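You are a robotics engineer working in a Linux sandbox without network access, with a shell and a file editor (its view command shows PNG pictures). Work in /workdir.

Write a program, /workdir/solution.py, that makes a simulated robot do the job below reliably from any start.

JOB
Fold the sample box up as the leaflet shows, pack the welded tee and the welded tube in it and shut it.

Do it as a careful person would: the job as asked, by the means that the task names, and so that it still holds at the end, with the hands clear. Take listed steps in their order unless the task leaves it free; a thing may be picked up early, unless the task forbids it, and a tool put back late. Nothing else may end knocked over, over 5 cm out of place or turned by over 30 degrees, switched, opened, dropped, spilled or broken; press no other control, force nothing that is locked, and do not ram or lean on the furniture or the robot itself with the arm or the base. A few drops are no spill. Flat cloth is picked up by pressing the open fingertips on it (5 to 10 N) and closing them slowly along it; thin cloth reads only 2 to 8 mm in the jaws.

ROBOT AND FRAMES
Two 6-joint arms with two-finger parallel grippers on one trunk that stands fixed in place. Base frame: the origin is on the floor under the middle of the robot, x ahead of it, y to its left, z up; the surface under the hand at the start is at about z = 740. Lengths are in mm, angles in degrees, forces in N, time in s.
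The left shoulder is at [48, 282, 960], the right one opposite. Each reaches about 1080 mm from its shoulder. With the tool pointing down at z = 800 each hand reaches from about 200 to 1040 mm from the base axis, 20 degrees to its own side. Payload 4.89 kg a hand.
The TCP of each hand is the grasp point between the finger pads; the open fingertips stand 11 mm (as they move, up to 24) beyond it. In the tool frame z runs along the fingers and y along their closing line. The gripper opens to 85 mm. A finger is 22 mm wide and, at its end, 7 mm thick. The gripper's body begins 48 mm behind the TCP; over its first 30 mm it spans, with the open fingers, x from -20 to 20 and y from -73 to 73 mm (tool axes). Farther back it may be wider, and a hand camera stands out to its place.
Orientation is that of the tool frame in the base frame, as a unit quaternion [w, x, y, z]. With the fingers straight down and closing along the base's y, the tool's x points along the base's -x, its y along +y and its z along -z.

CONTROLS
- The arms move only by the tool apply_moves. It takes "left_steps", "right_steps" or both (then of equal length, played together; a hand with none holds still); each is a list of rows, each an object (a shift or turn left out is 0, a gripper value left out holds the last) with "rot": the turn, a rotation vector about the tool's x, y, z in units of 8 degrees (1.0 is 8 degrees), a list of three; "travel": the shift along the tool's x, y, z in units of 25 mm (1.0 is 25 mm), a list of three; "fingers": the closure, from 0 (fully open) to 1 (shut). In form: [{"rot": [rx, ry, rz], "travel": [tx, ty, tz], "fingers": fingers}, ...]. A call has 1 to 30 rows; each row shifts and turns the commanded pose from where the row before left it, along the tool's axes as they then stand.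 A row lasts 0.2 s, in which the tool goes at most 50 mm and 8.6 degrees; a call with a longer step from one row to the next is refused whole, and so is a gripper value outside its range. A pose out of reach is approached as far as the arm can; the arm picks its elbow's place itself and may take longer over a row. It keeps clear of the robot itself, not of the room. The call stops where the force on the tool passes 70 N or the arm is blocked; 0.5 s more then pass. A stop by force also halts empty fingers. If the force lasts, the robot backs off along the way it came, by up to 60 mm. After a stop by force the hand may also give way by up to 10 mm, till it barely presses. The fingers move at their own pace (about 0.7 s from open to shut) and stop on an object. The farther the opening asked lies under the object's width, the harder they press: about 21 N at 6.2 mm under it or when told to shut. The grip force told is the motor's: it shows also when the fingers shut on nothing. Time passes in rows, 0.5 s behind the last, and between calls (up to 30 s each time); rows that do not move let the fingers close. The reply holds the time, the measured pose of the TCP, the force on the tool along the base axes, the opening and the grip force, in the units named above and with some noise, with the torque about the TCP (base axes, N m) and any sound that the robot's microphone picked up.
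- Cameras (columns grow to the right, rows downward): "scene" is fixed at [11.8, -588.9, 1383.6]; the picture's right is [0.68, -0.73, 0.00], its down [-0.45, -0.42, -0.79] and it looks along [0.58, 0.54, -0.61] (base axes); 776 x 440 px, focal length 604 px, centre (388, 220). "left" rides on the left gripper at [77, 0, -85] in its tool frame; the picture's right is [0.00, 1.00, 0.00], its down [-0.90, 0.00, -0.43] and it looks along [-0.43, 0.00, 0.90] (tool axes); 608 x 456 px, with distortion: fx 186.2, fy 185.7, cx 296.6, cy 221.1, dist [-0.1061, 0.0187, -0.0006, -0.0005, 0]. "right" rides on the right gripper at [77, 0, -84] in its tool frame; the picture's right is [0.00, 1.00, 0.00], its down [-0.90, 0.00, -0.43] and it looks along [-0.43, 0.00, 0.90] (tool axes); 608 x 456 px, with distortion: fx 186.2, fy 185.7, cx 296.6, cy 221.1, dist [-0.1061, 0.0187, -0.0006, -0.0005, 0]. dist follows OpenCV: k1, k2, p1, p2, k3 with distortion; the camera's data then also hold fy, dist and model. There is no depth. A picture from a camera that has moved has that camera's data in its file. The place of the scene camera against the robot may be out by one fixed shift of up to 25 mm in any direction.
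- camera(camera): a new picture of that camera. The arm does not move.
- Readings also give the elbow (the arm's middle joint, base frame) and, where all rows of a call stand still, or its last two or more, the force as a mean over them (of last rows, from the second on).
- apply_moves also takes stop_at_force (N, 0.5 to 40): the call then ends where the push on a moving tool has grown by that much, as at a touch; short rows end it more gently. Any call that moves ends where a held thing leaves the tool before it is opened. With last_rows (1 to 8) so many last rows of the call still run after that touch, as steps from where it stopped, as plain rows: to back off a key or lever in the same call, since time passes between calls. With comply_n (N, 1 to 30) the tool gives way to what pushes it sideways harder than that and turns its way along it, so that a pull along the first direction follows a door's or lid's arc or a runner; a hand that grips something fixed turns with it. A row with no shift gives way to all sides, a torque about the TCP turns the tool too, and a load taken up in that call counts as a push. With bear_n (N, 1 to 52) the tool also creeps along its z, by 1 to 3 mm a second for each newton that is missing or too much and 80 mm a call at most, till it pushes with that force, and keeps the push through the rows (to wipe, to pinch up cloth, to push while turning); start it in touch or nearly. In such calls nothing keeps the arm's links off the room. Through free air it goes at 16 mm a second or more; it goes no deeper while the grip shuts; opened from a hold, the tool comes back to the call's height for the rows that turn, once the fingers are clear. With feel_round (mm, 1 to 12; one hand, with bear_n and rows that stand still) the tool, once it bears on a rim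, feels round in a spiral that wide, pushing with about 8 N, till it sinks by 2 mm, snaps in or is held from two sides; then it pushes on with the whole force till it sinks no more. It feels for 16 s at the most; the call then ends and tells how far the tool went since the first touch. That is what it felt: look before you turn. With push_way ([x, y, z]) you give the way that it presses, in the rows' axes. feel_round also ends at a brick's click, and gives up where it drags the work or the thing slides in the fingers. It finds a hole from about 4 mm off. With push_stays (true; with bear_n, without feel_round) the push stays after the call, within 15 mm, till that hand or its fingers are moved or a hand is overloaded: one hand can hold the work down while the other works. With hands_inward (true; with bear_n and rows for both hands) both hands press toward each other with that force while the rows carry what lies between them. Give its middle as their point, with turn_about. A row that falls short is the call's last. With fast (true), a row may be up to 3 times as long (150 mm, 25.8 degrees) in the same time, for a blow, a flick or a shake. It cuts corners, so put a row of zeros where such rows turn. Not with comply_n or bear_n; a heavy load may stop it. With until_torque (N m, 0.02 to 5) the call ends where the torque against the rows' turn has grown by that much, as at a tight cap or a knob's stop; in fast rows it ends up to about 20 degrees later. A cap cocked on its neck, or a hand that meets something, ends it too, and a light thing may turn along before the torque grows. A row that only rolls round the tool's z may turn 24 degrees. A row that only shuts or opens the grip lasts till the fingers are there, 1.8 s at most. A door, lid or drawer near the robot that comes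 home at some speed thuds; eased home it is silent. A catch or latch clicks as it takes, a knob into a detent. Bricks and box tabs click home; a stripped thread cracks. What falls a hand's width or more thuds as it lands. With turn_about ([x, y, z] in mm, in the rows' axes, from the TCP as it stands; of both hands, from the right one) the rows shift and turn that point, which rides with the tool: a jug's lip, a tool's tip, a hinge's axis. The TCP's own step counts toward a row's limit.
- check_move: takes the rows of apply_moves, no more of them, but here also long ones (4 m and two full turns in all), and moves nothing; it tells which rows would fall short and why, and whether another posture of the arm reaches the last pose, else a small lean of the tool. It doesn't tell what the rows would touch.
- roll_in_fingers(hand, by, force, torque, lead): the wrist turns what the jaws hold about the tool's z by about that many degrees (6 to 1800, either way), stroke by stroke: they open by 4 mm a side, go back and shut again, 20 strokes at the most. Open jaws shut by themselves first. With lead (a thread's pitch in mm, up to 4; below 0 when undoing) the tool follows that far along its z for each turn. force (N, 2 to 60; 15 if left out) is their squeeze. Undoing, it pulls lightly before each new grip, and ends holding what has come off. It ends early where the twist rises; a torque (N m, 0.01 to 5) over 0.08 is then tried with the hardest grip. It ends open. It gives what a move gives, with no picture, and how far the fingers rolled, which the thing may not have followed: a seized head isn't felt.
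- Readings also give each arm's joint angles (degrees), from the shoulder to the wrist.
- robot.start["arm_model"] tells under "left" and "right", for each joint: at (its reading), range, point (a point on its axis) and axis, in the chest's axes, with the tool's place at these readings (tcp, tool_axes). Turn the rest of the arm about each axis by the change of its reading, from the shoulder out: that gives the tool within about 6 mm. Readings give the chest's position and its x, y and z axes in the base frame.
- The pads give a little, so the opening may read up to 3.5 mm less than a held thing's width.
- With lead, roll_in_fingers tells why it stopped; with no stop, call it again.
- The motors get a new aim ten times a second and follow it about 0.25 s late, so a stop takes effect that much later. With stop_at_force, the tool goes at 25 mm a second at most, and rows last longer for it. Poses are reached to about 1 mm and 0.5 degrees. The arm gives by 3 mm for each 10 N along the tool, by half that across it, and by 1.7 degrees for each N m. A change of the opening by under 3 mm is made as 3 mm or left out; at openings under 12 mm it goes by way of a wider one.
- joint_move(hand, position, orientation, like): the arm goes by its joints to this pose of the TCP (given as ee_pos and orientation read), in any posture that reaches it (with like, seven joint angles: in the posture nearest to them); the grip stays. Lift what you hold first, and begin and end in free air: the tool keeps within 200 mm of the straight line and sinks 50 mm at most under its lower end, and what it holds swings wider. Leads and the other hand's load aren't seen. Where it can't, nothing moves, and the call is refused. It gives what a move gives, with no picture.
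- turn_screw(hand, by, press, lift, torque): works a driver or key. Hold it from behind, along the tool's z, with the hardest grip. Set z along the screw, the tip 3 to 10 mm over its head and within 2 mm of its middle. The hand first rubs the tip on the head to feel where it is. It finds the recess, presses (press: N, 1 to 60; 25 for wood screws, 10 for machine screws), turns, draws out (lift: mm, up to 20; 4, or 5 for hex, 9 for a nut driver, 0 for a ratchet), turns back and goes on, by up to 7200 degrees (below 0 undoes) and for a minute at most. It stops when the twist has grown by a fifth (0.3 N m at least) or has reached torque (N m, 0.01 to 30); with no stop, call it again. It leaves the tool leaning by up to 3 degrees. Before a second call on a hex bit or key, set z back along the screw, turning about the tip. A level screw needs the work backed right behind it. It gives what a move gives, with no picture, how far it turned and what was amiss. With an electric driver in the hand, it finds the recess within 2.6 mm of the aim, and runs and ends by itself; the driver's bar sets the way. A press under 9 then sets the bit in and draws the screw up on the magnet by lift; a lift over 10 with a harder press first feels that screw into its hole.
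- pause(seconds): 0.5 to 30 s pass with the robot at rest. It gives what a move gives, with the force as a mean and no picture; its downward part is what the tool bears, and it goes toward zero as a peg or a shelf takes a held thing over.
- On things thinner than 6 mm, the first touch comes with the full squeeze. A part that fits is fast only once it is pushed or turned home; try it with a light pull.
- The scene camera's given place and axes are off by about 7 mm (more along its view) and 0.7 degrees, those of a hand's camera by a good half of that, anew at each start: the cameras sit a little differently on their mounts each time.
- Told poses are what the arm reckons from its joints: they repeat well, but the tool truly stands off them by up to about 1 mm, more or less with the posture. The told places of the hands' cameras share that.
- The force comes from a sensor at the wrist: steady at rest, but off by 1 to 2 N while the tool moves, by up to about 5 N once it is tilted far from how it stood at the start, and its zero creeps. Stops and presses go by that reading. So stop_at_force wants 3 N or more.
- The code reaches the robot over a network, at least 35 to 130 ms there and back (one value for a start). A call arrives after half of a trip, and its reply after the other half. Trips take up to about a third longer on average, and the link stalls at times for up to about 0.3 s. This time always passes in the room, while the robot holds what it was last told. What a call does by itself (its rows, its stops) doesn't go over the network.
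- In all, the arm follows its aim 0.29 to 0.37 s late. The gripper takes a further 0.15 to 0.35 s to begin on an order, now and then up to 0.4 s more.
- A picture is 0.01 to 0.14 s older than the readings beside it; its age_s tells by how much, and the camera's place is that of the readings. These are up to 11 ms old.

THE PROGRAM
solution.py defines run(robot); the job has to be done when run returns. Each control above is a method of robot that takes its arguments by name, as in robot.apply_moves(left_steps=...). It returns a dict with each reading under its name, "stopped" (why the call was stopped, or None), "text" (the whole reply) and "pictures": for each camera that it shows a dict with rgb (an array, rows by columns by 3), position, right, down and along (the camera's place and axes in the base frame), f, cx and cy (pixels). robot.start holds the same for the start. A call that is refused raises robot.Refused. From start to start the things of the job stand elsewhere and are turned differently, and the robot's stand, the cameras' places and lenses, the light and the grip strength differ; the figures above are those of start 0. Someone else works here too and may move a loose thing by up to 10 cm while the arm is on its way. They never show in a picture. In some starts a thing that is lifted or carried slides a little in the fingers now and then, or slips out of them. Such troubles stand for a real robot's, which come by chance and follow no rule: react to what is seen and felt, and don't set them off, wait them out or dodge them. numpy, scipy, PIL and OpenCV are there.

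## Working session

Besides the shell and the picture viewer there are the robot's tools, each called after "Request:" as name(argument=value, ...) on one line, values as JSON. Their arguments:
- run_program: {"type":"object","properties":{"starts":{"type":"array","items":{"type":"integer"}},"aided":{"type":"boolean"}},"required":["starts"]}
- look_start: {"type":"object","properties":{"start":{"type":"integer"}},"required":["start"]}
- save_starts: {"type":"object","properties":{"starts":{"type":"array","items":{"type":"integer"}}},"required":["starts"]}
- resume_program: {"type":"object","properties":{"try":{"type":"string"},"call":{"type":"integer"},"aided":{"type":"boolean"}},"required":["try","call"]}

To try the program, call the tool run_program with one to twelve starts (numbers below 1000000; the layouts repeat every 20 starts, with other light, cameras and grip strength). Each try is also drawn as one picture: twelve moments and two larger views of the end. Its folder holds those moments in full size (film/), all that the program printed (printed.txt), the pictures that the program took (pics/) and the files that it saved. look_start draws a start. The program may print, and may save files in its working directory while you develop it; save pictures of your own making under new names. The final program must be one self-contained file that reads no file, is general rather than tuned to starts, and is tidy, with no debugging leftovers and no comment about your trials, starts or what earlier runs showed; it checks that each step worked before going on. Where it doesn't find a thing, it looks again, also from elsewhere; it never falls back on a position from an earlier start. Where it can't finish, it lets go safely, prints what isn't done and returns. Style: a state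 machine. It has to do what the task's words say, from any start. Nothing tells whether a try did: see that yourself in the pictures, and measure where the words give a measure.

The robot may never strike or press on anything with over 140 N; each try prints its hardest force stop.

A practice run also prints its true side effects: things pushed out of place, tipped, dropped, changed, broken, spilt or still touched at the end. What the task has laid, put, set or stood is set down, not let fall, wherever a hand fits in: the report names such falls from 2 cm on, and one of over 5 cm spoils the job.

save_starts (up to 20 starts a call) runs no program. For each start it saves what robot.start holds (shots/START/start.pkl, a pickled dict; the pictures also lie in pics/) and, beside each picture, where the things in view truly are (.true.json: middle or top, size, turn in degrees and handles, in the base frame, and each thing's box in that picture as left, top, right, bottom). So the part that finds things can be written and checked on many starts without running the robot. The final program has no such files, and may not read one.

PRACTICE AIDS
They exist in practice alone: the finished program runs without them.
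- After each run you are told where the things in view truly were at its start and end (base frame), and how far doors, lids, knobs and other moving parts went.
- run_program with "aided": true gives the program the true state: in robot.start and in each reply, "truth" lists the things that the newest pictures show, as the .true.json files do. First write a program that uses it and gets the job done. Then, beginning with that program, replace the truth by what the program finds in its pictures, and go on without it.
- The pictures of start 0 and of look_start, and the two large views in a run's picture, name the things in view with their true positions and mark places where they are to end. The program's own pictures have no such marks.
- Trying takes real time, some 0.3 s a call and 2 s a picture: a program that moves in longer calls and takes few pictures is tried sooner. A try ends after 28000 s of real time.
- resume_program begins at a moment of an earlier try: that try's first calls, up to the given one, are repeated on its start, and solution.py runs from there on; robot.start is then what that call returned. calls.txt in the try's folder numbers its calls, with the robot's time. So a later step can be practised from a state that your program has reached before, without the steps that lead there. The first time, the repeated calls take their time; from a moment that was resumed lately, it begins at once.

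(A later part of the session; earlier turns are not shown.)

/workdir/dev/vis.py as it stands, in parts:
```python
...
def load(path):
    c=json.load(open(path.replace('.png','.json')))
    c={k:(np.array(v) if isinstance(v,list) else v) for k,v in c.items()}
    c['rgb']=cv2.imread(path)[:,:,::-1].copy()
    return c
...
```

Request:
run_program(starts=[401,405,407,408,411,412,413,414,415,416])

```text
start 401: the program ran to its end; ended at 1190 s after 480 calls; force stops 0; side effects: none; picture: runs/067_start401/film.png
truly, at the start (base frame, mm): sample box middle [491.0, 70.0, 741.0], turned 0.0 degrees; welded tee middle [471.0, -298.0, 750.0], turned 55.0 degrees; sample box inside top [491.0, 72.0, 743.0], turned 0.0 degrees; welded tube middle [393.0, 436.0, 750.0], turned -96.0 degrees; sample box inner wall middle [492.0, -91.0, 741.0], turned to 0.0 degrees (shut 90.0, open 0.0); sample box wall top middle [492.0, -64.0, 741.0], turned to -0.0 degrees (shut 90.0, open 0.0); sample box right front ear middle [608.0, -36.0, 741.0], turned to -0.0 degrees (shut 90.0, open 0.0); sample box front wall middle [492.0, -36.0, 741.0], turned to -0.0 degrees (shut 90.0, open 0.0); sample box right side middle [607.0, 71.0, 741.0], turned to 0.0 degrees (shut 90.0, open 0.0); sample box left front ear middle [376.0, -38.0, 741.0], turned to -0.0 degrees (shut 90.0, open 0.0); leaflet middle [762.0, 90.0, 873.0], turned -91.0 degrees; sample box right lid wing middle [596.0, 281.0, 741.0], turned to 0.0 degrees (shut 90.0, open 0.0); sample box left side middle [375.0, 70.0, 741.0], turned to 0.0 degrees (shut 90.0, open 0.0); sample box lid flap middle [489.0, 374.0, 741.0], turned to 0.0 degrees (shut 90.0, open 0.0); sample box lid middle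 [490.0, 278.0, 741.0], turned to 0.0 degrees (shut 90.0, open 0.0); sample box right back ear middle [606.0, 177.0, 741.0], turned to 0.0 degrees (shut 90.0, open 0.0)
truly, at the end (base frame, mm): sample box inside top [478.0, 1.0, 743.0], turned -1.0 degrees; sample box wall top middle [477.0, -80.0, 791.0], turned to 87.3 degrees (shut 90.0, open 0.0); sample box front wall middle [477.0, -83.0, 766.0], turned to 89.4 degrees (shut 90.0, open 0.0); sample box inner wall middle [477.0, -76.0, 767.0], turned to 91.8 degrees (shut 90.0, open 0.0); sample box lid flap middle [477.0, -71.0, 767.0], turned to 85.9 degrees (shut 90.0, open 0.0); sample box lid middle [478.0, 6.0, 789.0], turned to 93.8 degrees (shut 90.0, open 0.0); sample box right side middle [570.0, -2.0, 766.0], turned to 89.5 degrees (shut 90.0, open 0.0); sample box left lid wing middle [395.0, 4.0, 770.0], turned to 102.5 degrees (shut 90.0, open 0.0); sample box left side middle [386.0, 0.0, 766.0], turned to 89.5 degrees (shut 90.0, open 0.0); sample box back wall middle [479.0, 81.0, 766.0], turned to 87.6 degrees (shut 90.0, open 0.0); leaflet middle [762.0, 90.0, 873.0], turned -91.0 degrees
truly, parts that move: sample box inner wall turns from 90 (shut) to 0 (open) degrees: 0 at the start, -5.1 to 109.6 on the way, 91.8 at the end; sample box wall top turns from 90 (shut) to 0 (open) degrees: -0 at the start, -0 to 98.4 on the way, 87.3 at the end; sample box right front ear turns from 90 (shut) to 0 (open) degrees: -0 at the start, -68.5 to 157.2 on the way, 89.6 at the end; sample box front wall turns from 90 (shut) to 0 (open) degrees: -0 at the start, -0.2 to 90.5 on the way, 89.4 at the end; sample box right side turns from 90 (shut) to 0 (open) degrees: 0 at the start, 0 to 157.7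 on the way, 89.5 at the end; sample box left front ear turns from 90 (shut) to 0 (open) degrees: -0 at the start, -68.2 to 157.6 on the way, 89.6 at the end; sample box right lid wing turns from 90 (shut) to 0 (open) degrees: 0 at the start, 0 to 172 on the way, 102.4 at the end; sample box left side turns from 90 (shut) to 0 (open) degrees: 0 at the start, 0 to 157.6 on the way, 89.5 at the end
Could not bend the lid's wings in: wing and lid were not both between the fingers.
The box is folded, packed and shut.

start 405: the program ran to its end; ended at 1125 s after 456 calls; force stops 0; side effects: none; picture: runs/067_start405/film.png
truly, at the start (base frame, mm): sample box middle [491.0, -98.0, 741.0], turned 26.0 degrees; welded tee middle [601.0, -388.0, 750.0], turned 39.0 degrees; sample box inside top [490.0, -97.0, 743.0], turned 26.0 degrees; welded tube middle [509.0, 312.0, 750.0], turned 152.0 degrees; sample box inner wall middle [562.0, -243.0, 741.0], turned to -0.0 degrees (shut 90.0, open 0.0); sample box right lid wing middle [493.0, 137.0, 741.0], turned to 0.0 degrees (shut 90.0, open 0.0); sample box wall top middle [550.0, -219.0, 741.0], turned to -0.0 degrees (shut 90.0, open 0.0); sample box right back ear middle [549.0, 48.0, 741.0], turned to 0.0 degrees (shut 90.0, open 0.0); sample box right front ear middle [642.0, -144.0, 741.0], turned to -0.0 degrees (shut 90.0, open 0.0); leaflet middle [822.0, -89.0, 873.0], turned -91.0 degrees; sample box front wall middle [538.0, -194.0, 741.0], turned to -0.0 degrees (shut 90.0, open 0.0); sample box lid middle [400.0, 88.0, 741.0], turned to 0.0 degrees (shut 90.0, open 0.0); sample box back wall middle [444.0, -3.0, 741.0], turned to -0.0 degrees (shut 90.0, open 0.0);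 sample box lid flap middle [357.0, 175.0, 741.0], turned to 0.0 degrees (shut 90.0, open 0.0); sample box right side middle [595.0, -47.0, 741.0], turned to 0.0 degrees (shut 90.0, open 0.0); sample box left front ear middle [434.0, -246.0, 741.0], turned to -0.0 degrees (shut 90.0, open 0.0)
truly, at the end (base frame, mm): sample box middle [526.0, -37.0, 741.0], turned -1.0 degrees; sample box inside top [526.0, -35.0, 743.0], turned -1.0 degrees; sample box wall top middle [525.0, -115.0, 791.0], turned to 87.7 degrees (shut 90.0, open 0.0); sample box front wall middle [525.0, -118.0, 766.0], turned to 89.4 degrees (shut 90.0, open 0.0); sample box inner wall middle [525.0, -111.0, 767.0], turned to 91.5 degrees (shut 90.0, open 0.0); sample box lid flap middle [525.0, -107.0, 766.0], turned to 85.7 degrees (shut 90.0, open 0.0); sample box lid middle [526.0, -30.0, 788.0], turned to 94.0 degrees (shut 90.0, open 0.0); sample box right side middle [617.0, -38.0, 766.0], turned to 89.5 degrees (shut 90.0, open 0.0); sample box left lid wing middle [443.0, -31.0, 770.0], turned to 102.6 degrees (shut 90.0, open 0.0); sample box left side middle [434.0, -35.0, 766.0], turned to 89.8 degrees (shut 90.0, open 0.0); sample box back wall middle [527.0, 46.0, 766.0], turned to 87.6 degrees (shut 90.0, open 0.0); leaflet middle [822.0, -89.0, 873.0], turned -91.0 degrees; yellow plug middle [543.0, 576.0, 748.0], turned -90.0 degrees
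truly, parts that move: sample box inner wall turns from 90 (shut) to 0 (open) degrees: -0 at the start, -3.1 to 109.2 on the way, 91.5 at the end; sample box right lid wing turns from 90 (shut) to 0 (open) degrees: 0 at the start, -0.2 to 172 on the way, 102.4 at the end; sample box wall top turns from 90 (shut) to 0 (open) degrees: -0 at the start, -0 to 98 on the way, 87.7 at the end; sample box right back ear turns from 90 (shut) to 0 (open) degrees: 0 at the start, -69.6 to 154.3 on the way, 89.4 at the end; sample box right front ear turns from 90 (shut) to 0 (open) degrees: -0 at the start, -69.6 to 155.8 on the way, 89.6 at the end; sample box front wall turns from 90 (shut) to 0 (open) degrees: -0 at the start, -0.2 to 90.6 on the way, 89.4 at the end; sample box lid turns from 90 (shut) to 0 (open) degrees: 0 at the start, -0.3 to 94 on the way, 94 at the end; sample box back wall turns from 90 (shut) to 0 (open) degrees: -0 at the start, -0 to 90.5 on the way, 87.6 at the end
The box is folded, packed and shut.

start 407: the program ran to its end; ended at 1126 s after 468 calls; force stops 0; side effects: none; picture: runs/067_start407/film.png
truly, at the start (base frame, mm): sample box middle [576.0, -132.0, 741.0], turned 7.0 degrees; welded tee middle [535.0, -410.0, 750.0], turned 77.0 degrees; sample box inside top [576.0, -130.0, 743.0], turned 7.0 degrees; welded tube middle [510.0, 354.0, 750.0], turned -9.0 degrees; sample box lid flap middle [537.0, 170.0, 741.0], turned to 0.0 degrees (shut 90.0, open 0.0); sample box lid middle [549.0, 74.0, 741.0], turned to 0.0 degrees (shut 90.0, open 0.0); sample box right lid wing middle [654.0, 90.0, 741.0], turned to 0.0 degrees (shut 90.0, open 0.0); sample box left lid wing middle [444.0, 64.0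, 741.0], turned to 0.0 degrees (shut 90.0, open 0.0); sample box back wall middle [562.0, -26.0, 741.0], turned to -0.0 degrees (shut 90.0, open 0.0); sample box inner wall middle [596.0, -292.0, 741.0], turned to 0.0 degrees (shut 90.0, open 0.0); sample box right front ear middle [704.0, -224.0, 741.0], turned to -0.0 degrees (shut 90.0, open 0.0); sample box wall top middle [593.0, -265.0, 741.0], turned to -0.0 degrees (shut 90.0, open 0.0); sample box right back ear middle [677.0, -12.0, 741.0], turned to 0.0 degrees (shut 90.0, open 0.0); sample box left back ear middle [447.0, -42.0, 741.0], turned to 0.0 degrees (shut 90.0, open 0.0); sample box front wall middle [589.0, -237.0, 741.0], turned to -0.0 degrees (shut 90.0, open 0.0); leaflet middle [821.0, -49.0, 873.0], turned -89.0 degrees
truly, at the end (base frame, mm): sample box middle [527.0, -37.0, 741.0], turned -1.0 degrees; sample box inside top [527.0, -35.0, 743.0], turned -1.0 degrees; sample box wall top middle [525.0, -115.0, 791.0], turned to 88.3 degrees (shut 90.0, open 0.0); sample box front wall middle [525.0, -118.0, 766.0], turned to 89.4 degrees (shut 90.0, open 0.0); sample box inner wall middle [526.0, -111.0, 767.0], turned to 90.9 degrees (shut 90.0, open 0.0); sample box lid flap middle [526.0, -107.0, 767.0], turned to 85.9 degrees (shut 90.0, open 0.0); sample box lid middle [527.0, -29.0, 789.0], turned to 93.8 degrees (shut 90.0, open 0.0); sample box right side middle [619.0, -38.0, 766.0], turned to 89.5 degrees (shut 90.0, open 0.0); sample box left lid wing middle [444.0, -30.0, 770.0], turned to 102.7 degrees (shut 90.0, open 0.0); sample box left side middle [435.0, -35.0, 766.0], turned to 89.5 degrees (shut 90.0, open 0.0); sample box back wall middle [529.0, 46.0, 766.0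], turned to 87.6 degrees (shut 90.0, open 0.0); sample box left back ear middle [465.0, 43.0, 766.0], turned to 89.4 degrees (shut 90.0, open 0.0); leaflet middle [821.0, -49.0, 873.0], turned -89.0 degrees; yellow plug middle [543.0, 577.0, 748.0], turned -90.0 degrees
truly, parts that move: sample box lid flap turns from 90 (shut) to 0 (open) degrees: 0 at the start, -3.7 to 98.8 on the way, 85.9 at the end; sample box lid turns from 90 (shut) to 0 (open) degrees: 0 at the start, -0.3 to 93.8 on the way, 93.8 at the end; sample box right lid wing turns from 90 (shut) to 0 (open) degrees: 0 at the start, 0 to 172 on the way, 102.7 at the end; sample box left lid wing turns from 90 (shut) to 0 (open) degrees: 0 at the start, -0.3 to 172 on the way, 102.7 at the end; sample box back wall turns from 90 (shut) to 0 (open) degrees: -0 at the start, -0 to 90.5 on the way, 87.6 at the end; sample box inner wall turns from 90 (shut) to 0 (open) degrees: 0 at the start, -6 to 108.5 on the way, 90.9 at the end; sample box right front ear turns from 90 (shut) to 0 (open) degrees: -0 at the start, -68.1 to 155.8 on the way, 89.6 at the end; sample box wall top turns from 90 (shut) to 0 (open) degrees: -0 at the start, -0 to 98.5 on the way, 88.3 at the end
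The box is folded, packed and shut.

start 408: the program ran to its end; ended at 1241 s after 517 calls; force stops 0; side effects: none; picture: runs/067_start408/film.png
truly, at the start (base frame, mm): sample box middle [575.0, -95.0, 741.0], turned -12.0 degrees; welded tee middle [609.0, -363.0, 750.0], turned -34.0 degrees; sample box inside top [575.0, -94.0, 743.0], turned -12.0 degrees; welded tube middle [590.0, 335.0, 750.0], turned 25.0 degrees; sample box inner wall middle [542.0, -253.0, 741.0], turned to 0.0 degrees (shut 90.0, open 0.0); sample box wall top middle [547.0, -227.0, 741.0], turned to -0.0 degrees (shut 90.0, open 0.0); sample box right front ear middle [666.0, -224.0, 741.0], turned to -0.0 degrees (shut 90.0, open 0.0); sample box front wall middle [553.0, -199.0, 741.0], turned to -0.0 degrees (shut 90.0, open 0.0); sample box left lid wing middle [515.0, 132.0, 741.0], turned to 0.0 degrees (shut 90.0, open 0.0); sample box lid flap middle [638.0, 202.0, 741.0], turned to 0.0 degrees (shut 90.0, open 0.0); sample box lid middle [618.0, 108.0, 741.0], turned to 0.0 degrees (shut 90.0, open 0.0); sample box left front ear middle [439.0, -176.0, 741.0], turned to -0.0 degrees (shut 90.0, open 0.0); sample box left back ear middle [483.0, 32.0, 741.0], turned to 0.0 degrees (shut 90.0, open 0.0); sample box right side middle [689.0, -119.0, 741.0], turned to 0.0 degrees (shut 90.0, open 0.0); sample box back wall middle [597.0, 9.0, 741.0], turned to -0.0 degrees (shut 90.0, open 0.0); sample box right lid wing middle [722.0, 89.0, 741.0], turned to 0.0 degrees (shut 90.0, open 0.0)
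truly, at the end (base frame, mm): sample box inside top [586.0, -37.0, 743.0], turned -1.0 degrees; sample box wall top middle [584.0, -117.0, 791.0], turned to 89.1 degrees (shut 90.0, open 0.0); sample box front wall middle [584.0, -120.0, 766.0], turned to 89.4 degrees (shut 90.0, open 0.0); sample box inner wall middle [584.0, -113.0, 766.0], turned to 90.0 degrees (shut 90.0, open 0.0); sample box lid flap middle [584.0, -109.0, 766.0], turned to 85.9 degrees (shut 90.0, open 0.0); sample box lid middle [586.0, -32.0, 789.0], turned to 93.9 degrees (shut 90.0, open 0.0); sample box right side middle [677.0, -41.0, 766.0], turned to 89.5 degrees (shut 90.0, open 0.0); sample box left lid wing middle [503.0, -32.0, 770.0], turned to 102.5 degrees (shut 90.0, open 0.0); sample box left side middle [494.0, -36.0, 766.0], turned to 89.5 degrees (shut 90.0, open 0.0); sample box back wall middle [588.0, 44.0, 766.0], turned to 87.6 degrees (shut 90.0, open 0.0); leaflet middle [872.0, -38.0, 873.0], turned -88.0 degrees; yellow plug middle [593.0, 626.0, 748.0], turned -90.0 degrees
truly, parts that move: sample box inner wall turns from 90 (shut) to 0 (open) degrees: 0 at the start, -2.5 to 109.3 on the way, 90 at the end; sample box wall top turns from 90 (shut) to 0 (open) degrees: -0 at the start, -0.4 to 98.4 on the way, 89.1 at the end; sample box right front ear turns from 90 (shut) to 0 (open) degrees: -0 at the start, -66.4 to 154.8 on the way, 89.6 at the end; sample box front wall turns from 90 (shut) to 0 (open) degrees: -0 at the start, -0.2 to 90.5 on the way, 89.4 at the end; sample box left lid wing turns from 90 (shut) to 0 (open) degrees: 0 at the start, 0 to 172 on the way, 102.5 at the end; sample box lid flap turns from 90 (shut) to 0 (open) degrees: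 0 at the start, -3.5 to 98 on the way, 85.9 at the end; sample box lid turns from 90 (shut) to 0 (open) degrees: 0 at the start, -0.3 to 93.9 on the way, 93.9 at the end; sample box left front ear turns from 90 (shut) to 0 (open) degrees: -0 at the start, -69 to 159.3 on the way, 89.6 at the end
Could not stand the front wall up: the inner panel did not come off the table.
Could not pack the tee and the tube: the fingers came down on something at the tube.
The box is folded, packed and shut.

start 411: the program ran to its end; ended at 1132 s after 477 calls; force stops 0; side effects: none; picture: runs/067_start411/film.png
truly, at the start (base frame, mm): sample box middle [557.0, 40.0, 741.0], turned -13.0 degrees; welded tee middle [535.0, -240.0, 750.0], turned -29.0 degrees; sample box inside top [558.0, 42.0, 743.0], turned -13.0 degrees; welded tube middle [792.0, 351.0, 750.0], turned -170.0 degrees; sample box lid middle [603.0, 243.0, 741.0], turned to 0.0 degrees (shut 90.0, open 0.0); sample box lid flap middle [624.0, 337.0, 741.0], turned to 0.0 degrees (shut 90.0, open 0.0); sample box left lid wing middle [500.0, 269.0, 741.0], turned to 0.0 degrees (shut 90.0, open 0.0); sample box right lid wing middle [707.0, 223.0, 741.0], turned to 0.0 degrees (shut 90.0, open 0.0); sample box inner wall middle [522.0, -117.0, 741.0], turned to 0.0 degrees (shut 90.0, open 0.0); sample box wall top middle [528.0, -91.0, 741.0], turned to -0.0 degrees (shut 90.0, open 0.0); sample box back wall middle [580.0, 144.0, 741.0], turned to -0.0 degrees (shut 90.0, open 0.0); sample box front wall middle [534.0, -63.0, 741.0], turned to -0.0 degrees (shut 90.0, open 0.0); sample box right front ear middle [647.0, -90.0, 741.0], turned to -0.0 degrees (shut 90.0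, open 0.0); sample box left back ear middle [467.0, 169.0, 741.0], turned to 0.0 degrees (shut 90.0, open 0.0); sample box right back ear middle [694.0, 118.0, 741.0], turned to 0.0 degrees (shut 90.0, open 0.0); sample box left front ear middle [421.0, -39.0, 741.0], turned to -0.0 degrees (shut 90.0, open 0.0)
truly, at the end (base frame, mm): sample box middle [575.0, 1.0, 741.0], turned -1.0 degrees; sample box inside top [575.0, 3.0, 743.0], turned -1.0 degrees; sample box wall top middle [574.0, -77.0, 791.0], turned to 89.7 degrees (shut 90.0, open 0.0); sample box front wall middle [574.0, -81.0, 766.0], turned to 89.4 degrees (shut 90.0, open 0.0); sample box inner wall middle [574.0, -74.0, 766.0], turned to 89.4 degrees (shut 90.0, open 0.0); sample box lid flap middle [574.0, -69.0, 767.0], turned to 86.0 degrees (shut 90.0, open 0.0); sample box lid middle [575.0, 8.0, 789.0], turned to 93.7 degrees (shut 90.0, open 0.0); sample box right side middle [667.0, 0.0, 766.0], turned to 89.4 degrees (shut 90.0, open 0.0); sample box left lid wing middle [492.0, 7.0, 770.0], turned to 101.5 degrees (shut 90.0, open 0.0); sample box left side middle [484.0, 3.0, 766.0], turned to 89.4 degrees (shut 90.0, open 0.0); sample box back wall middle [577.0, 84.0, 766.0], turned to 87.6 degrees (shut 90.0, open 0.0); leaflet middle [870.0, -19.0, 873.0], turned -94.0 degrees
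truly, parts that move: sample box lid turns from 90 (shut) to 0 (open) degrees: 0 at the start, -0.3 to 93.7 on the way, 93.7 at the end; sample box lid flap turns from 90 (shut) to 0 (open) degrees: 0 at the start, -2.8 to 97.3 on the way, 86 at the end; sample box left lid wing turns from 90 (shut) to 0 (open) degrees: 0 at the start, -0.1 to 170.4 on the way, 101.5 at the end; sample box right lid wing turns from 90 (shut) to 0 (open) degrees: 0 at the start, 0 to 172 on the way, 102.5 at the end; sample box inner wall turns from 90 (shut) to 0 (open) degrees: 0 at the start, -4.2 to 109.4 on the way, 89.4 at the end; sample box wall top turns from 90 (shut) to 0 (open) degrees: -0 at the start, -0 to 98.4 on the way, 89.7 at the end; sample box back wall turns from 90 (shut) to 0 (open) degrees: -0 at the start, -0 to 88.2 on the way, 87.6 at the end; sample box front wall turns from 90 (shut) to 0 (open) degrees: -0 at the start, -0.2 to 90.5 on the way, 89.4 at the end
Could not make room for the folding: the tee is no longer where it was seen.
The box is folded, packed and shut.

start 412: the program ran to its end; ended at 1081 s after 433 calls; force stops 0; side effects: none; picture: runs/067_start412/film.png
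truly, at the start (base frame, mm): sample box middle [526.0, 20.0, 741.0], turned -11.0 degrees; welded tee middle [722.0, -265.0, 750.0], turned -47.0 degrees; sample box inside top [527.0, 21.0, 743.0], turned -11.0 degrees; welded tube middle [486.0, 440.0, 750.0], turned -65.0 degrees; sample box lid flap middle [585.0, 318.0, 741.0], turned to 0.0 degrees (shut 90.0, open 0.0); sample box right lid wing middle [671.0, 206.0, 741.0], turned to 0.0 degrees (shut 90.0, open 0.0); sample box lid middle [566.0, 223.0, 741.0], turned to 0.0 degrees (shut 90.0, open 0.0); sample box right back ear middle [661.0, 101.0, 741.0], turned to 0.0 degrees (shut 90.0, open 0.0); sample box left lid wing middle [463.0, 246.0, 741.0], turned to 0.0 degrees (shut 90.0, open 0.0); sample box back wall middle [547.0, 124.0, 741.0], turned to -0.0 degrees (shut 90.0, open 0.0); sample box inner wall middle [495.0, -139.0, 741.0], turned to 0.0 degrees (shut 90.0, open 0.0); leaflet middle [816.0, 38.0, 873.0], turned -93.0 degrees; sample box wall top middle [501.0, -112.0, 741.0], turned to -0.0 degrees (shut 90.0, open 0.0); sample box front wall middle [506.0, -85.0, 741.0], turned to -0.0 degrees (shut 90.0, open 0.0); sample box right front ear middle [620.0, -108.0, 741.0], turned to -0.0 degrees (shut 90.0, open 0.0); sample box left back ear middle [433.0, 146.0, 741.0], turned to 0.0 degrees (shut 90.0, open 0.0)
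truly, at the end (base frame, mm): sample box inside top [524.0, 6.0, 743.0], turned -2.0 degrees; sample box wall top middle [522.0, -74.0, 790.0], turned to 90.9 degrees (shut 90.0, open 0.0); sample box front wall middle [521.0, -78.0, 766.0], turned to 89.4 degrees (shut 90.0, open 0.0); sample box inner wall middle [522.0, -70.0, 766.0], turned to 88.3 degrees (shut 90.0, open 0.0); sample box lid flap middle [522.0, -66.0, 766.0], turned to 85.7 degrees (shut 90.0, open 0.0); sample box lid middle [525.0, 11.0, 788.0], turned to 94.0 degrees (shut 90.0, open 0.0); sample box right side middle [616.0, 1.0, 766.0], turned to 89.5 degrees (shut 90.0, open 0.0); sample box left lid wing middle [442.0, 12.0, 770.0], turned to 102.5 degrees (shut 90.0, open 0.0); sample box left side middle [433.0, 7.0, 766.0], turned to 89.5 degrees (shut 90.0, open 0.0); sample box back wall middle [527.0, 87.0, 766.0], turned to 87.6 degrees (shut 90.0, open 0.0); leaflet middle [816.0, 38.0, 873.0], turned -93.0 degrees; yellow plug middle [543.0, 626.0, 748.0], turned -90.0 degrees
truly, parts that move: sample box lid flap turns from 90 (shut) to 0 (open) degrees: 0 at the start, -3.9 to 100.1 on the way, 85.7 at the end; sample box right lid wing turns from 90 (shut) to 0 (open) degrees: 0 at the start, 0 to 172 on the way, 102.6 at the end; sample box lid turns from 90 (shut) to 0 (open) degrees: 0 at the start, -0.3 to 94 on the way, 94 at the end; sample box right back ear turns from 90 (shut) to 0 (open) degrees: 0 at the start, -69.5 to 157.6 on the way, 89.4 at the end; sample box left lid wing turns from 90 (shut) to 0 (open) degrees: 0 at the start, 0 to 172 on the way, 102.5 at the end; sample box back wall turns from 90 (shut) to 0 (open) degrees: -0 at the start, -0 to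 90.5 on the way, 87.6 at the end; sample box inner wall turns from 90 (shut) to 0 (open) degrees: 0 at the start, -4.5 to 110.6 on the way, 88.3 at the end; sample box wall top turns from 90 (shut) to 0 (open) degrees: -0 at the start, -0 to 98 on the way, 90.9 at the end
The box is folded, packed and shut.

start 413: the program ran to its end; ended at 1220 s after 511 calls; force stops 0; side effects: none; picture: runs/067_start413/film.png
truly, at the start (base frame, mm): sample box middle [442.0, -124.0, 741.0], turned 21.0 degrees; welded tee middle [348.0, -379.0, 750.0], turned 144.0 degrees; sample box inside top [441.0, -123.0, 743.0], turned 21.0 degrees; welded tube middle [345.0, 311.0, 750.0], turned -29.0 degrees; sample box right back ear middle [512.0, 16.0, 741.0], turned to 0.0 degrees (shut 90.0, open 0.0); sample box right lid wing middle [464.0, 110.0, 741.0], turned to 0.0 degrees (shut 90.0, open 0.0); sample box right side middle [550.0, -82.0, 741.0], turned to 0.0 degrees (shut 90.0, open 0.0); sample box lid middle [367.0, 69.0, 741.0], turned to 0.0 degrees (shut 90.0, open 0.0); sample box back wall middle [403.0, -25.0, 741.0], turned to -0.0 degrees (shut 90.0, open 0.0); leaflet middle [716.0, -146.0, 873.0], turned -87.0 degrees; sample box inner wall middle [501.0, -275.0, 741.0], turned to 0.0 degrees (shut 90.0, open 0.0); sample box lid flap middle [332.0, 159.0, 741.0], turned to 0.0 degrees (shut 90.0, open 0.0); sample box wall top middle [491.0, -249.0, 741.0], turned to -0.0 degrees (shut 90.0, open 0.0); sample box right front ear middle [589.0, -182.0, 741.0], turned to -0.0 degrees (shut 90.0, open 0.0); sample box front wall middle [481.0, -223.0, 741.0], turned to -0.0 degrees (shut 90.0, open 0.0); sample box left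 lid wing middle [267.0, 33.0, 741.0], turned to 0.0 degrees (shut 90.0, open 0.0)
truly, at the end (base frame, mm): sample box inside top [427.0, -37.0, 743.0], turned -1.0 degrees; sample box wall top middle [425.0, -117.0, 791.0], turned to 89.4 degrees (shut 90.0, open 0.0); sample box front wall middle [425.0, -121.0, 766.0], turned to 89.4 degrees (shut 90.0, open 0.0); sample box inner wall middle [425.0, -114.0, 766.0], turned to 89.8 degrees (shut 90.0, open 0.0); sample box lid flap middle [425.0, -109.0, 766.0], turned to 85.8 degrees (shut 90.0, open 0.0); sample box lid middle [427.0, -32.0, 789.0], turned to 93.9 degrees (shut 90.0, open 0.0); sample box right side middle [519.0, -41.0, 766.0], turned to 89.5 degrees (shut 90.0, open 0.0); sample box left lid wing middle [344.0, -33.0, 770.0], turned to 102.6 degrees (shut 90.0, open 0.0); sample box left side middle [335.0, -37.0, 766.0], turned to 89.5 degrees (shut 90.0, open 0.0); leaflet middle [716.0, -146.0, 873.0], turned -87.0 degrees; sample box back wall middle [429.0, 44.0, 766.0], turned to 87.6 degrees (shut 90.0, open 0.0); yellow plug middle [443.0, 576.0, 748.0], turned -90.0 degrees
truly, parts that move: sample box right back ear turns from 90 (shut) to 0 (open) degrees: 0 at the start, -64.6 to 154.9 on the way, 89.3 at the end; sample box right lid wing turns from 90 (shut) to 0 (open) degrees: 0 at the start, 0 to 172 on the way, 102.6 at the end; sample box right side turns from 90 (shut) to 0 (open) degrees: 0 at the start, 0 to 156.5 on the way, 89.5 at the end; sample box lid turns from 90 (shut) to 0 (open) degrees: 0 at the start, -0.3 to 93.9 on the way, 93.9 at the end; sample box back wall turns from 90 (shut) to 0 (open) degrees: -0 at the start, -0 to 90.5 on the way, 87.6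 at the end; sample box inner wall turns from 90 (shut) to 0 (open) degrees: 0 at the start, -5.2 to 110.9 on the way, 89.8 at the end; sample box lid flap turns from 90 (shut) to 0 (open) degrees: 0 at the start, -3.6 to 99.7 on the way, 85.8 at the end; sample box wall top turns from 90 (shut) to 0 (open) degrees: -0 at the start, -0 to 98.2 on the way, 89.4 at the end
Could not make room for the folding: the right hand does not get to its place.
While drawing back: the right hand does not get to its place.
The box is folded, packed and shut.

start 414: the program ran to its end; ended at 1078 s after 445 calls; force stops 0; side effects: none; picture: runs/067_start414/film.png
truly, at the start (base frame, mm): sample box middle [598.0, -42.0, 741.0], turned 161.0 degrees; welded tee middle [597.0, -433.0, 750.0], turned 0.0 degrees; sample box inside top [597.0, -44.0, 743.0], turned 161.0 degrees; welded tube middle [607.0, 268.0, 750.0], turned 127.0 degrees; sample box left lid wing middle [631.0, -276.0, 741.0], turned to 0.0 degrees (shut 90.0, open 0.0); sample box lid middle [532.0, -239.0, 741.0], turned to 0.0 degrees (shut 90.0, open 0.0); sample box left back ear middle [674.0, -180.0, 741.0], turned to 0.0 degrees (shut 90.0, open 0.0); sample box right front ear middle [522.0, 97.0, 741.0], turned to -0.0 degrees (shut 90.0, open 0.0); sample box lid flap middle [501.0, -330.0, 741.0], turned to 0.0 degrees (shut 90.0, open 0.0); sample box back wall middle [564.0, -143.0, 741.0], turned to -0.0 degrees (shut 90.0, open 0.0); sample box inner wall middle [650.0, 111.0, 741.0], turned to 0.0 degrees (shut 90.0, open 0.0); sample box wall top middle [641.0, 85.0, 741.0], turned to -0.0 degrees (shut 90.0, open 0.0); sample box front wall middle [632.0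, 58.0, 741.0], turned to -0.0 degrees (shut 90.0, open 0.0); sample box right side middle [488.0, -5.0, 741.0], turned to 0.0 degrees (shut 90.0, open 0.0); sample box right lid wing middle [430.0, -208.0, 741.0], turned to 0.0 degrees (shut 90.0, open 0.0); sample box left side middle [708.0, -79.0, 741.0], turned to 0.0 degrees (shut 90.0, open 0.0)
truly, at the end (base frame, mm): sample box inside top [578.0, -5.0, 743.0], turned 179.0 degrees; sample box wall top middle [580.0, 76.0, 791.0], turned to 87.2 degrees (shut 90.0, open 0.0); sample box front wall middle [580.0, 79.0, 766.0], turned to 89.4 degrees (shut 90.0, open 0.0); sample box inner wall middle [580.0, 72.0, 767.0], turned to 92.0 degrees (shut 90.0, open 0.0); sample box lid flap middle [580.0, 67.0, 768.0], turned to 86.3 degrees (shut 90.0, open 0.0); sample box lid middle [578.0, -10.0, 789.0], turned to 93.4 degrees (shut 90.0, open 0.0); sample box left side middle [670.0, -5.0, 766.0], turned to 89.4 degrees (shut 90.0, open 0.0); sample box right lid wing middle [495.0, -5.0, 771.0], turned to 102.7 degrees (shut 90.0, open 0.0); sample box right side middle [486.0, -1.0, 766.0], turned to 89.4 degrees (shut 90.0, open 0.0); sample box back wall middle [577.0, -85.0, 766.0], turned to 87.5 degrees (shut 90.0, open 0.0); leaflet middle [880.0, -72.0, 873.0], turned -91.0 degrees
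truly, parts that move: sample box left lid wing turns from 90 (shut) to 0 (open) degrees: 0 at the start, -0.1 to 172 on the way, 102.5 at the end; sample box lid turns from 90 (shut) to 0 (open) degrees: 0 at the start, -0.3 to 93.4 on the way, 93.4 at the end; sample box left back ear turns from 90 (shut) to 0 (open) degrees: 0 at the start, -64.7 to 157.6 on the way, 89.4 at the end; sample box right front ear turns from 90 (shut) to 0 (open) degrees: -0 at the start, -68.2 to 158 on the way, 89.6 at the end; sample box lid flap turns from 90 (shut) to 0 (open) degrees: 0 at the start, -5.2 to 98.9 on the way, 86.3 at the end; sample box back wall turns from 90 (shut) to 0 (open) degrees: -0 at the start, -0 to 90.5 on the way, 87.5 at the end; sample box inner wall turns from 90 (shut) to 0 (open) degrees: 0 at the start, -3.3 to 110 on the way, 92 at the end; sample box wall top turns from 90 (shut) to 0 (open) degrees: -0 at the start, -0 to 98.4 on the way, 87.2 at the end
The box is folded, packed and shut.

start 415: the program ran to its end; ended at 1147 s after 466 calls; force stops 0; side effects: none; picture: runs/067_start415/film.png
truly, at the start (base frame, mm): sample box middle [520.0, -108.0, 741.0], turned 24.0 degrees; welded tee middle [597.0, -391.0, 750.0], turned 9.0 degrees; sample box inside top [519.0, -107.0, 743.0], turned 24.0 degrees; welded tube middle [564.0, 232.0, 750.0], turned -28.0 degrees; sample box right back ear middle [583.0, 35.0, 741.0], turned to 0.0 degrees (shut 90.0, open 0.0); sample box right lid wing middle [531.0, 127.0, 741.0], turned to 0.0 degrees (shut 90.0, open 0.0); sample box inner wall middle [585.0, -256.0, 741.0], turned to -0.0 degrees (shut 90.0, open 0.0); sample box right side middle [626.0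, -61.0, 741.0], turned to 0.0 degrees (shut 90.0, open 0.0); sample box wall top middle [574.0, -231.0, 741.0], turned to -0.0 degrees (shut 90.0, open 0.0); leaflet middle [824.0, -70.0, 873.0], turned -91.0 degrees; sample box left front ear middle [457.0, -253.0, 741.0], turned to -0.0 degrees (shut 90.0, open 0.0); sample box lid middle [436.0, 81.0, 741.0], turned to -0.0 degrees (shut 90.0, open 0.0); sample box back wall middle [477.0, -11.0, 741.0], turned to -0.0 degrees (shut 90.0, open 0.0); sample box front wall middle [563.0, -205.0, 741.0], turned to -0.0 degrees (shut 90.0, open 0.0); sample box lid flap middle [397.0, 169.0, 741.0], turned to 0.0 degrees (shut 90.0, open 0.0); sample box right front ear middle [670.0, -159.0, 741.0], turned to -0.0 degrees (shut 90.0, open 0.0)
truly, at the end (base frame, mm): sample box inside top [526.0, -32.0, 743.0], turned -1.0 degrees; sample box wall top middle [525.0, -112.0, 791.0], turned to 89.2 degrees (shut 90.0, open 0.0); sample box front wall middle [525.0, -116.0, 766.0], turned to 89.4 degrees (shut 90.0, open 0.0); sample box inner wall middle [525.0, -108.0, 766.0], turned to 90.0 degrees (shut 90.0, open 0.0); sample box lid flap middle [525.0, -104.0, 767.0], turned to 86.0 degrees (shut 90.0, open 0.0); sample box lid middle [526.0, -27.0, 789.0], turned to 93.7 degrees (shut 90.0, open 0.0); sample box right side middle [618.0, -35.0, 766.0], turned to 89.4 degrees (shut 90.0, open 0.0); sample box left lid wing middle [443.0, -28.0, 770.0], turned to 102.4 degrees (shut 90.0, open 0.0); sample box left side middle [434.0, -32.0, 766.0], turned to 89.4 degrees (shut 90.0, open 0.0); sample box back wall middle [528.0, 49.0, 766.0], turned to 87.6 degrees (shut 90.0, open 0.0); leaflet middle [824.0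, -70.0, 873.0], turned -91.0 degrees; yellow plug middle [543.0, 527.0, 748.0], turned -90.0 degrees
truly, parts that move: sample box right back ear turns from 90 (shut) to 0 (open) degrees: 0 at the start, -64.1 to 156 on the way, 89.4 at the end; sample box right lid wing turns from 90 (shut) to 0 (open) degrees: 0 at the start, 0 to 172 on the way, 102.5 at the end; sample box inner wall turns from 90 (shut) to 0 (open) degrees: -0 at the start, -4.4 to 108.9 on the way, 90 at the end; sample box right side turns from 90 (shut) to 0 (open) degrees: 0 at the start, 0 to 156.3 on the way, 89.4 at the end; sample box wall top turns from 90 (shut) to 0 (open) degrees: -0 at the start, -0 to 98.4 on the way, 89.2 at the end; sample box left front ear turns from 90 (shut) to 0 (open) degrees: -0 at the start, -69.1 to 157.7 on the way, 89.6 at the end; sample box lid turns from 90 (shut) to 0 (open) degrees: -0 at the start, -0.3 to 93.7 on the way, 93.7 at the end; sample box back wall turns from 90 (shut) to 0 (open) degrees: -0 at the start, -0 to 90.4 on the way, 87.6 at the end
The box is folded, packed and shut.

start 416: the program ran to its end; ended at 1128 s after 468 calls; force stops 0; side effects: none; picture: runs/067_start416/film.png
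truly, at the start (base frame, mm): sample box middle [426.0, 16.0, 741.0], turned 9.0 degrees; welded tee middle [423.0, -209.0, 750.0], turned 172.0 degrees; sample box inside top [425.0, 18.0, 743.0], turned 9.0 degrees; welded tube middle [478.0, 397.0, 750.0], turned -27.0 degrees; leaflet middle [711.0, 12.0, 873.0], turned -86.0 degrees; sample box right front ear middle [557.0, -72.0, 741.0], turned to -0.0 degrees (shut 90.0, open 0.0); sample box right lid wing middle [497.0, 241.0, 741.0], turned to 0.0 degrees (shut 90.0, open 0.0); sample box inner wall middle [451.0, -143.0, 741.0], turned to 0.0 degrees (shut 90.0, open 0.0); sample box wall top middle [447.0, -116.0, 741.0], turned to -0.0 degrees (shut 90.0, open 0.0); sample box front wall middle [442.0, -89.0, 741.0], turned to -0.0 degrees (shut 90.0, open 0.0); sample box lid flap middle [378.0, 316.0, 741.0], turned to 0.0 degrees (shut 90.0, open 0.0); sample box right side middle [540.0, 34.0, 741.0], turned to 0.0 degrees (shut 90.0, open 0.0); sample box lid middle [393.0, 221.0, 741.0], turned to 0.0 degrees (shut 90.0, open 0.0); sample box right back ear middle [524.0, 139.0, 741.0], turned to 0.0 degrees (shut 90.0, open 0.0); sample box back wall middle [409.0, 121.0, 741.0], turned to -0.0 degrees (shut 90.0, open 0.0); sample box left front ear middle [328.0, -108.0, 741.0], turned to -0.0 degrees (shut 90.0, open 0.0)
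truly, at the end (base frame, mm): sample box inside top [426.0, 1.0, 743.0], turned 0.0 degrees; sample box wall top middle [427.0, -79.0, 790.0], turned to 90.6 degrees (shut 90.0, open 0.0); sample box front wall middle [427.0, -83.0, 766.0], turned to 89.4 degrees (shut 90.0, open 0.0); sample box inner wall middle [426.0, -75.0, 766.0], turned to 88.6 degrees (shut 90.0, open 0.0); sample box lid flap middle [426.0, -71.0, 767.0], turned to 86.1 degrees (shut 90.0, open 0.0); sample box lid middle [426.0, 6.0, 789.0], turned to 93.6 degrees (shut 90.0, open 0.0); sample box right lid wing middle [509.0, 4.0, 770.0], turned to 102.6 degrees (shut 90.0, open 0.0); sample box right side middle [518.0, 0.0, 766.0], turned to 89.4 degrees (shut 90.0, open 0.0); sample box left lid wing middle [343.0, 3.0, 770.0], turned to 102.7 degrees (shut 90.0, open 0.0); sample box left side middle [335.0, -1.0, 766.0], turned to 89.4 degrees (shut 90.0, open 0.0); sample box back wall middle [426.0, 82.0, 766.0], turned to 87.6 degrees (shut 90.0, open 0.0); leaflet middle [711.0, 12.0, 873.0], turned -86.0 degrees
truly, parts that move: sample box right front ear turns from 90 (shut) to 0 (open) degrees: -0 at the start, -68.1 to 156.2 on the way, 89.6 at the end; sample box right lid wing turns from 90 (shut) to 0 (open) degrees: 0 at the start, 0 to 172 on the way, 102.6 at the end; sample box inner wall turns from 90 (shut) to 0 (open) degrees: 0 at the start, -4.6 to 109.8 on the way, 88.6 at the end; sample box wall top turns from 90 (shut) to 0 (open) degrees: -0 at the start, -0 to 98.1 on the way, 90.6 at the end; sample box front wall turns from 90 (shut) to 0 (open) degrees: -0 at the start, -0.2 to 90.7 on the way, 89.4 at the end; sample box lid flap turns from 90 (shut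) to 0 (open) degrees: 0 at the start, -3.8 to 99.9 on the way, 86.1 at the end; sample box right side turns from 90 (shut) to 0 (open) degrees: 0 at the start, 0 to 157.5 on the way, 89.4 at the end; sample box lid turns from 90 (shut) to 0 (open) degrees: 0 at the start, -0.3 to 93.6 on the way, 93.6 at the end
Could not make room for the folding: the tube is no longer where it was seen.
The box is folded, packed and shut.
```

```bash
cd /workdir && cat > dev/packed.py <<'E'
import sys,glob,json,cv2,numpy as np
ims=[]
for d in sorted(glob.glob('/workdir/runs/%s_*'%sys.argv[1])):
    fs=sorted((f for f in glob.glob(d+'/pics/*.png') if 'scene' not in f),key=lambda f:int(f.split('/')[-1].split('_')[0]))
    row=[]
    for f,(x0,x1) in ((fs[-5],(150,450)),(fs[-1],(150,570))):
        im=cv2.imread(f)[20:300]
        flip = f.endswith('left.png')
        im=im[:,(608-x1 if flip else x0):(608-x0 if flip else x1)].copy()
        cv2.putText(im,d.split('start')[-1]+' '+f.split('/')[-1],(3,14),0,0.5,(0,255,255),1); row.append(im)
    ims.append(np.hstack(row))
while len(ims)%2: ims.append(ims[0]*0)
cv2.imwrite('/workdir/tmp/m.png',np.vstack([np.hstack(ims[i:i+2]) for i in range(0,len(ims),2)]))
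E
python3 dev/packed.py 067; cat runs/067_start413/printed.txt; sed -n 28,110p runs/067_start413/calls.txt | tr '\n' ';'; ls runs/067_start413/pics | grep png | head -40 | tr '\n' ' '
```

```text
Could not make room for the folding: the right hand does not get to its place.
While drawing back: the right hand does not get to its place.
The box is folded, packed and shut.
28 41.0 s camera;29 43.8 s apply_moves;30 44.1 s camera;31 49.0 s apply_moves;32 49.0 s camera;33 51.5 s apply_moves;34 51.6 s camera;35 54.6 s apply_moves;36 54.7 s camera;37 58.2 s apply_moves;38 59.1 s apply_moves;39 61.1 s apply_moves;40 62.1 s apply_moves;41 62.1 s camera;42 67.8 s apply_moves;43 68.7 s apply_moves;44 68.8 s camera;45 70.9 s apply_moves;46 70.9 s camera;47 73.4 s apply_moves;48 74.4 s apply_moves;49 75.3 s apply_moves;50 76.4 s pause;51 77.5 s pause;52 78.4 s apply_moves;53 79.5 s apply_moves;54 80.5 s apply_moves;55 81.5 s apply_moves;56 82.4 s apply_moves;57 88.0 s apply_moves;58 89.0 s apply_moves;59 91.7 s apply_moves;60 94.3 s apply_moves;61 94.4 s camera;62 97.5 s apply_moves;63 99.5 s apply_moves;64 99.5 s camera;65 105.2 s apply_moves;66 106.1 s apply_moves;67 106.2 s camera;68 108.3 s apply_moves;69 108.3 s camera;70 110.4 s apply_moves;71 113.4 s apply_moves;72 113.4 s camera;73 116.5 s apply_moves;74 118.0 s apply_moves;75 123.9 s apply_moves;76 129.5 s apply_moves;77 132.3 s apply_moves;78 134.5 s apply_moves;79 136.1 s apply_moves;80 138.6 s apply_moves;81 141.0 s apply_moves;82 141.1 s camera;83 143.4 s apply_moves;84 143.5 s camera;85 146.8 s apply_moves;86 147.8 s apply_moves;87 150.1 s apply_moves;88 151.7 s apply_moves;89 153.3 s apply_moves;90 155.9 s apply_moves;91 157.2 s apply_moves;92 158.4 s apply_moves;93 159.7 s apply_moves;94 162.1 s apply_moves;95 162.2 s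 camera;96 165.7 s apply_moves;97 167.7 s apply_moves;98 167.8 s camera;99 169.8 s apply_moves;100 169.9 s camera;101 173.0 s apply_moves;102 176.0 s apply_moves;103 176.0 s camera;104 178.7 s apply_moves;105 180.2 s apply_moves;106 184.6 s apply_moves;107 187.6 s apply_moves;108 189.7 s apply_moves;109 191.3 s apply_moves;110 193.5 s apply_moves;000_left.png 000_right.png 000_scene.png 006_left.png 007_right.png 008_scene.png 013_left.png 015_left.png 018_left.png 020_left.png 024_left.png 026_right.png 029_right.png 032_right.png 034_right.png 037_right.png 040_right.png 042_left.png 045_right.png 051_right.png 055_right.png 057_right.png 076_right.png 080_right.png 084_right.png 086_right.png 090_right.png 103_right.png 105_right.png 118_right.png 122_right.png 124_right.png 127_right.png 138_right.png 140_right.png 160_right.png 171_right.png 188_right.png 199_right.png 209_right.png 
```

View /workdir/tmp/m.png

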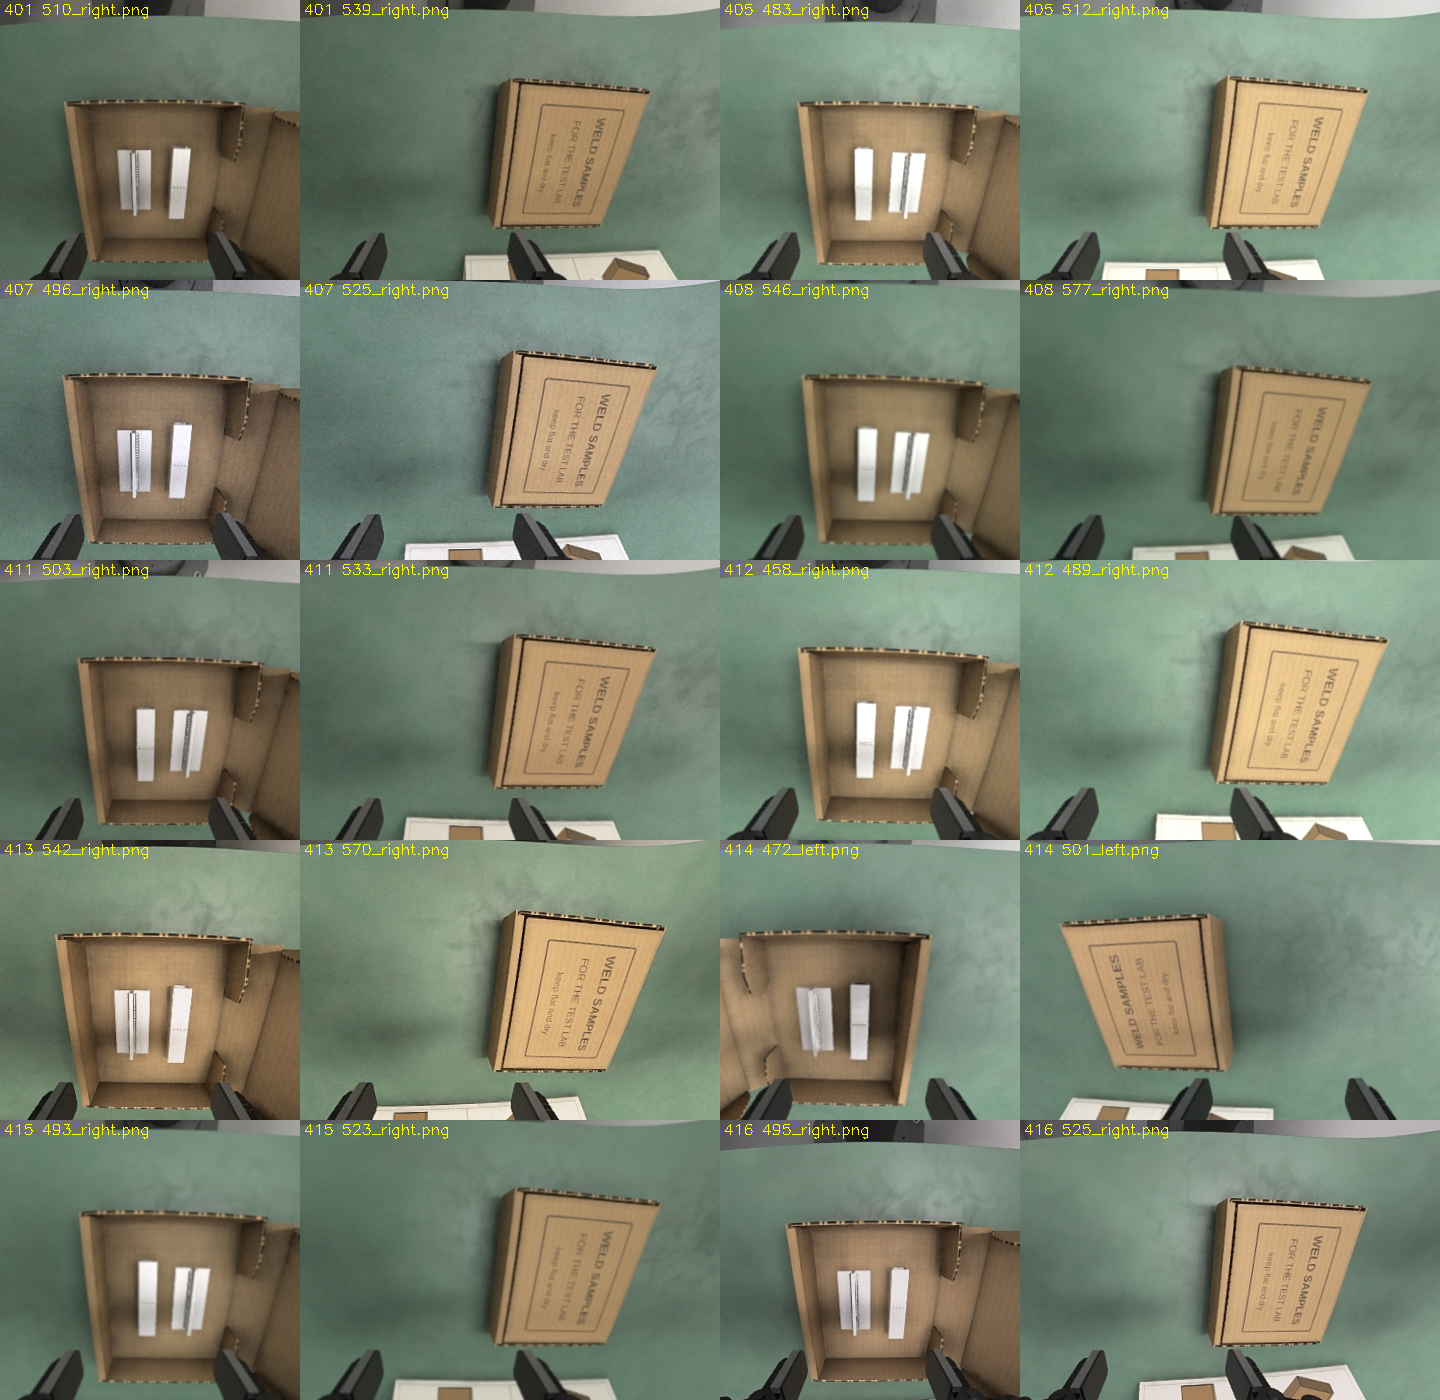

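```bash
cd /workdir && cat > dev/seq.py <<'E'
import sys,glob,json,cv2,numpy as np
ims=[]
for spec in sys.argv[1:]:
    run,a,b=spec.split(':')
    for f in sorted(glob.glob('/workdir/runs/%s/pics/*.png'%run)):
        n=int(f.split('/')[-1].split('_')[0])
        if int(a)<=n<=int(b) and 'scene' not in f:
            im=cv2.resize(cv2.imread(f)[:380],None,fx=0.55,fy=0.55,interpolation=cv2.INTER_AREA)
            p=json.load(open(f.replace('.png','.json')))['position']
            cv2.putText(im,'%s %s %d,%d,%d'%(run[-3:],f.split('/')[-1][:-4],*p),(3,14),0,0.45,(0,255,255),1); ims.append(im)
while len(ims)%5: ims.append(ims[0]*0)
cv2.imwrite('/workdir/tmp/m.png',np.vstack([np.hstack(ims[i:i+5]) for i in range(0,len(ims),5)]))
E
for s in 411 416 408 401; do echo "$s: $(grep -n pause runs/067_start$s/calls.txt | cut -d' ' -f1 | cut -d: -f1 | tr '\n' ' ')"; done; python3 dev/seq.py 067_start413:40:90 067_start411:38:85 067_start416:38:85
```

```text
411: 41 42 154 162 181 189 252 262 271 286 306 317 319 340 351 372 383 403 472 
416: 63 66 131 139 171 179 241 251 261 277 297 308 310 331 341 362 374 395 462 
408: 145 153 173 181 243 248 251 271 281 290 305 326 337 339 360 371 393 404 424 456 457 512 
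401: 107 115 146 155 219 229 238 254 275 286 288 308 318 322 324 343 353 374 386 407 475 
```

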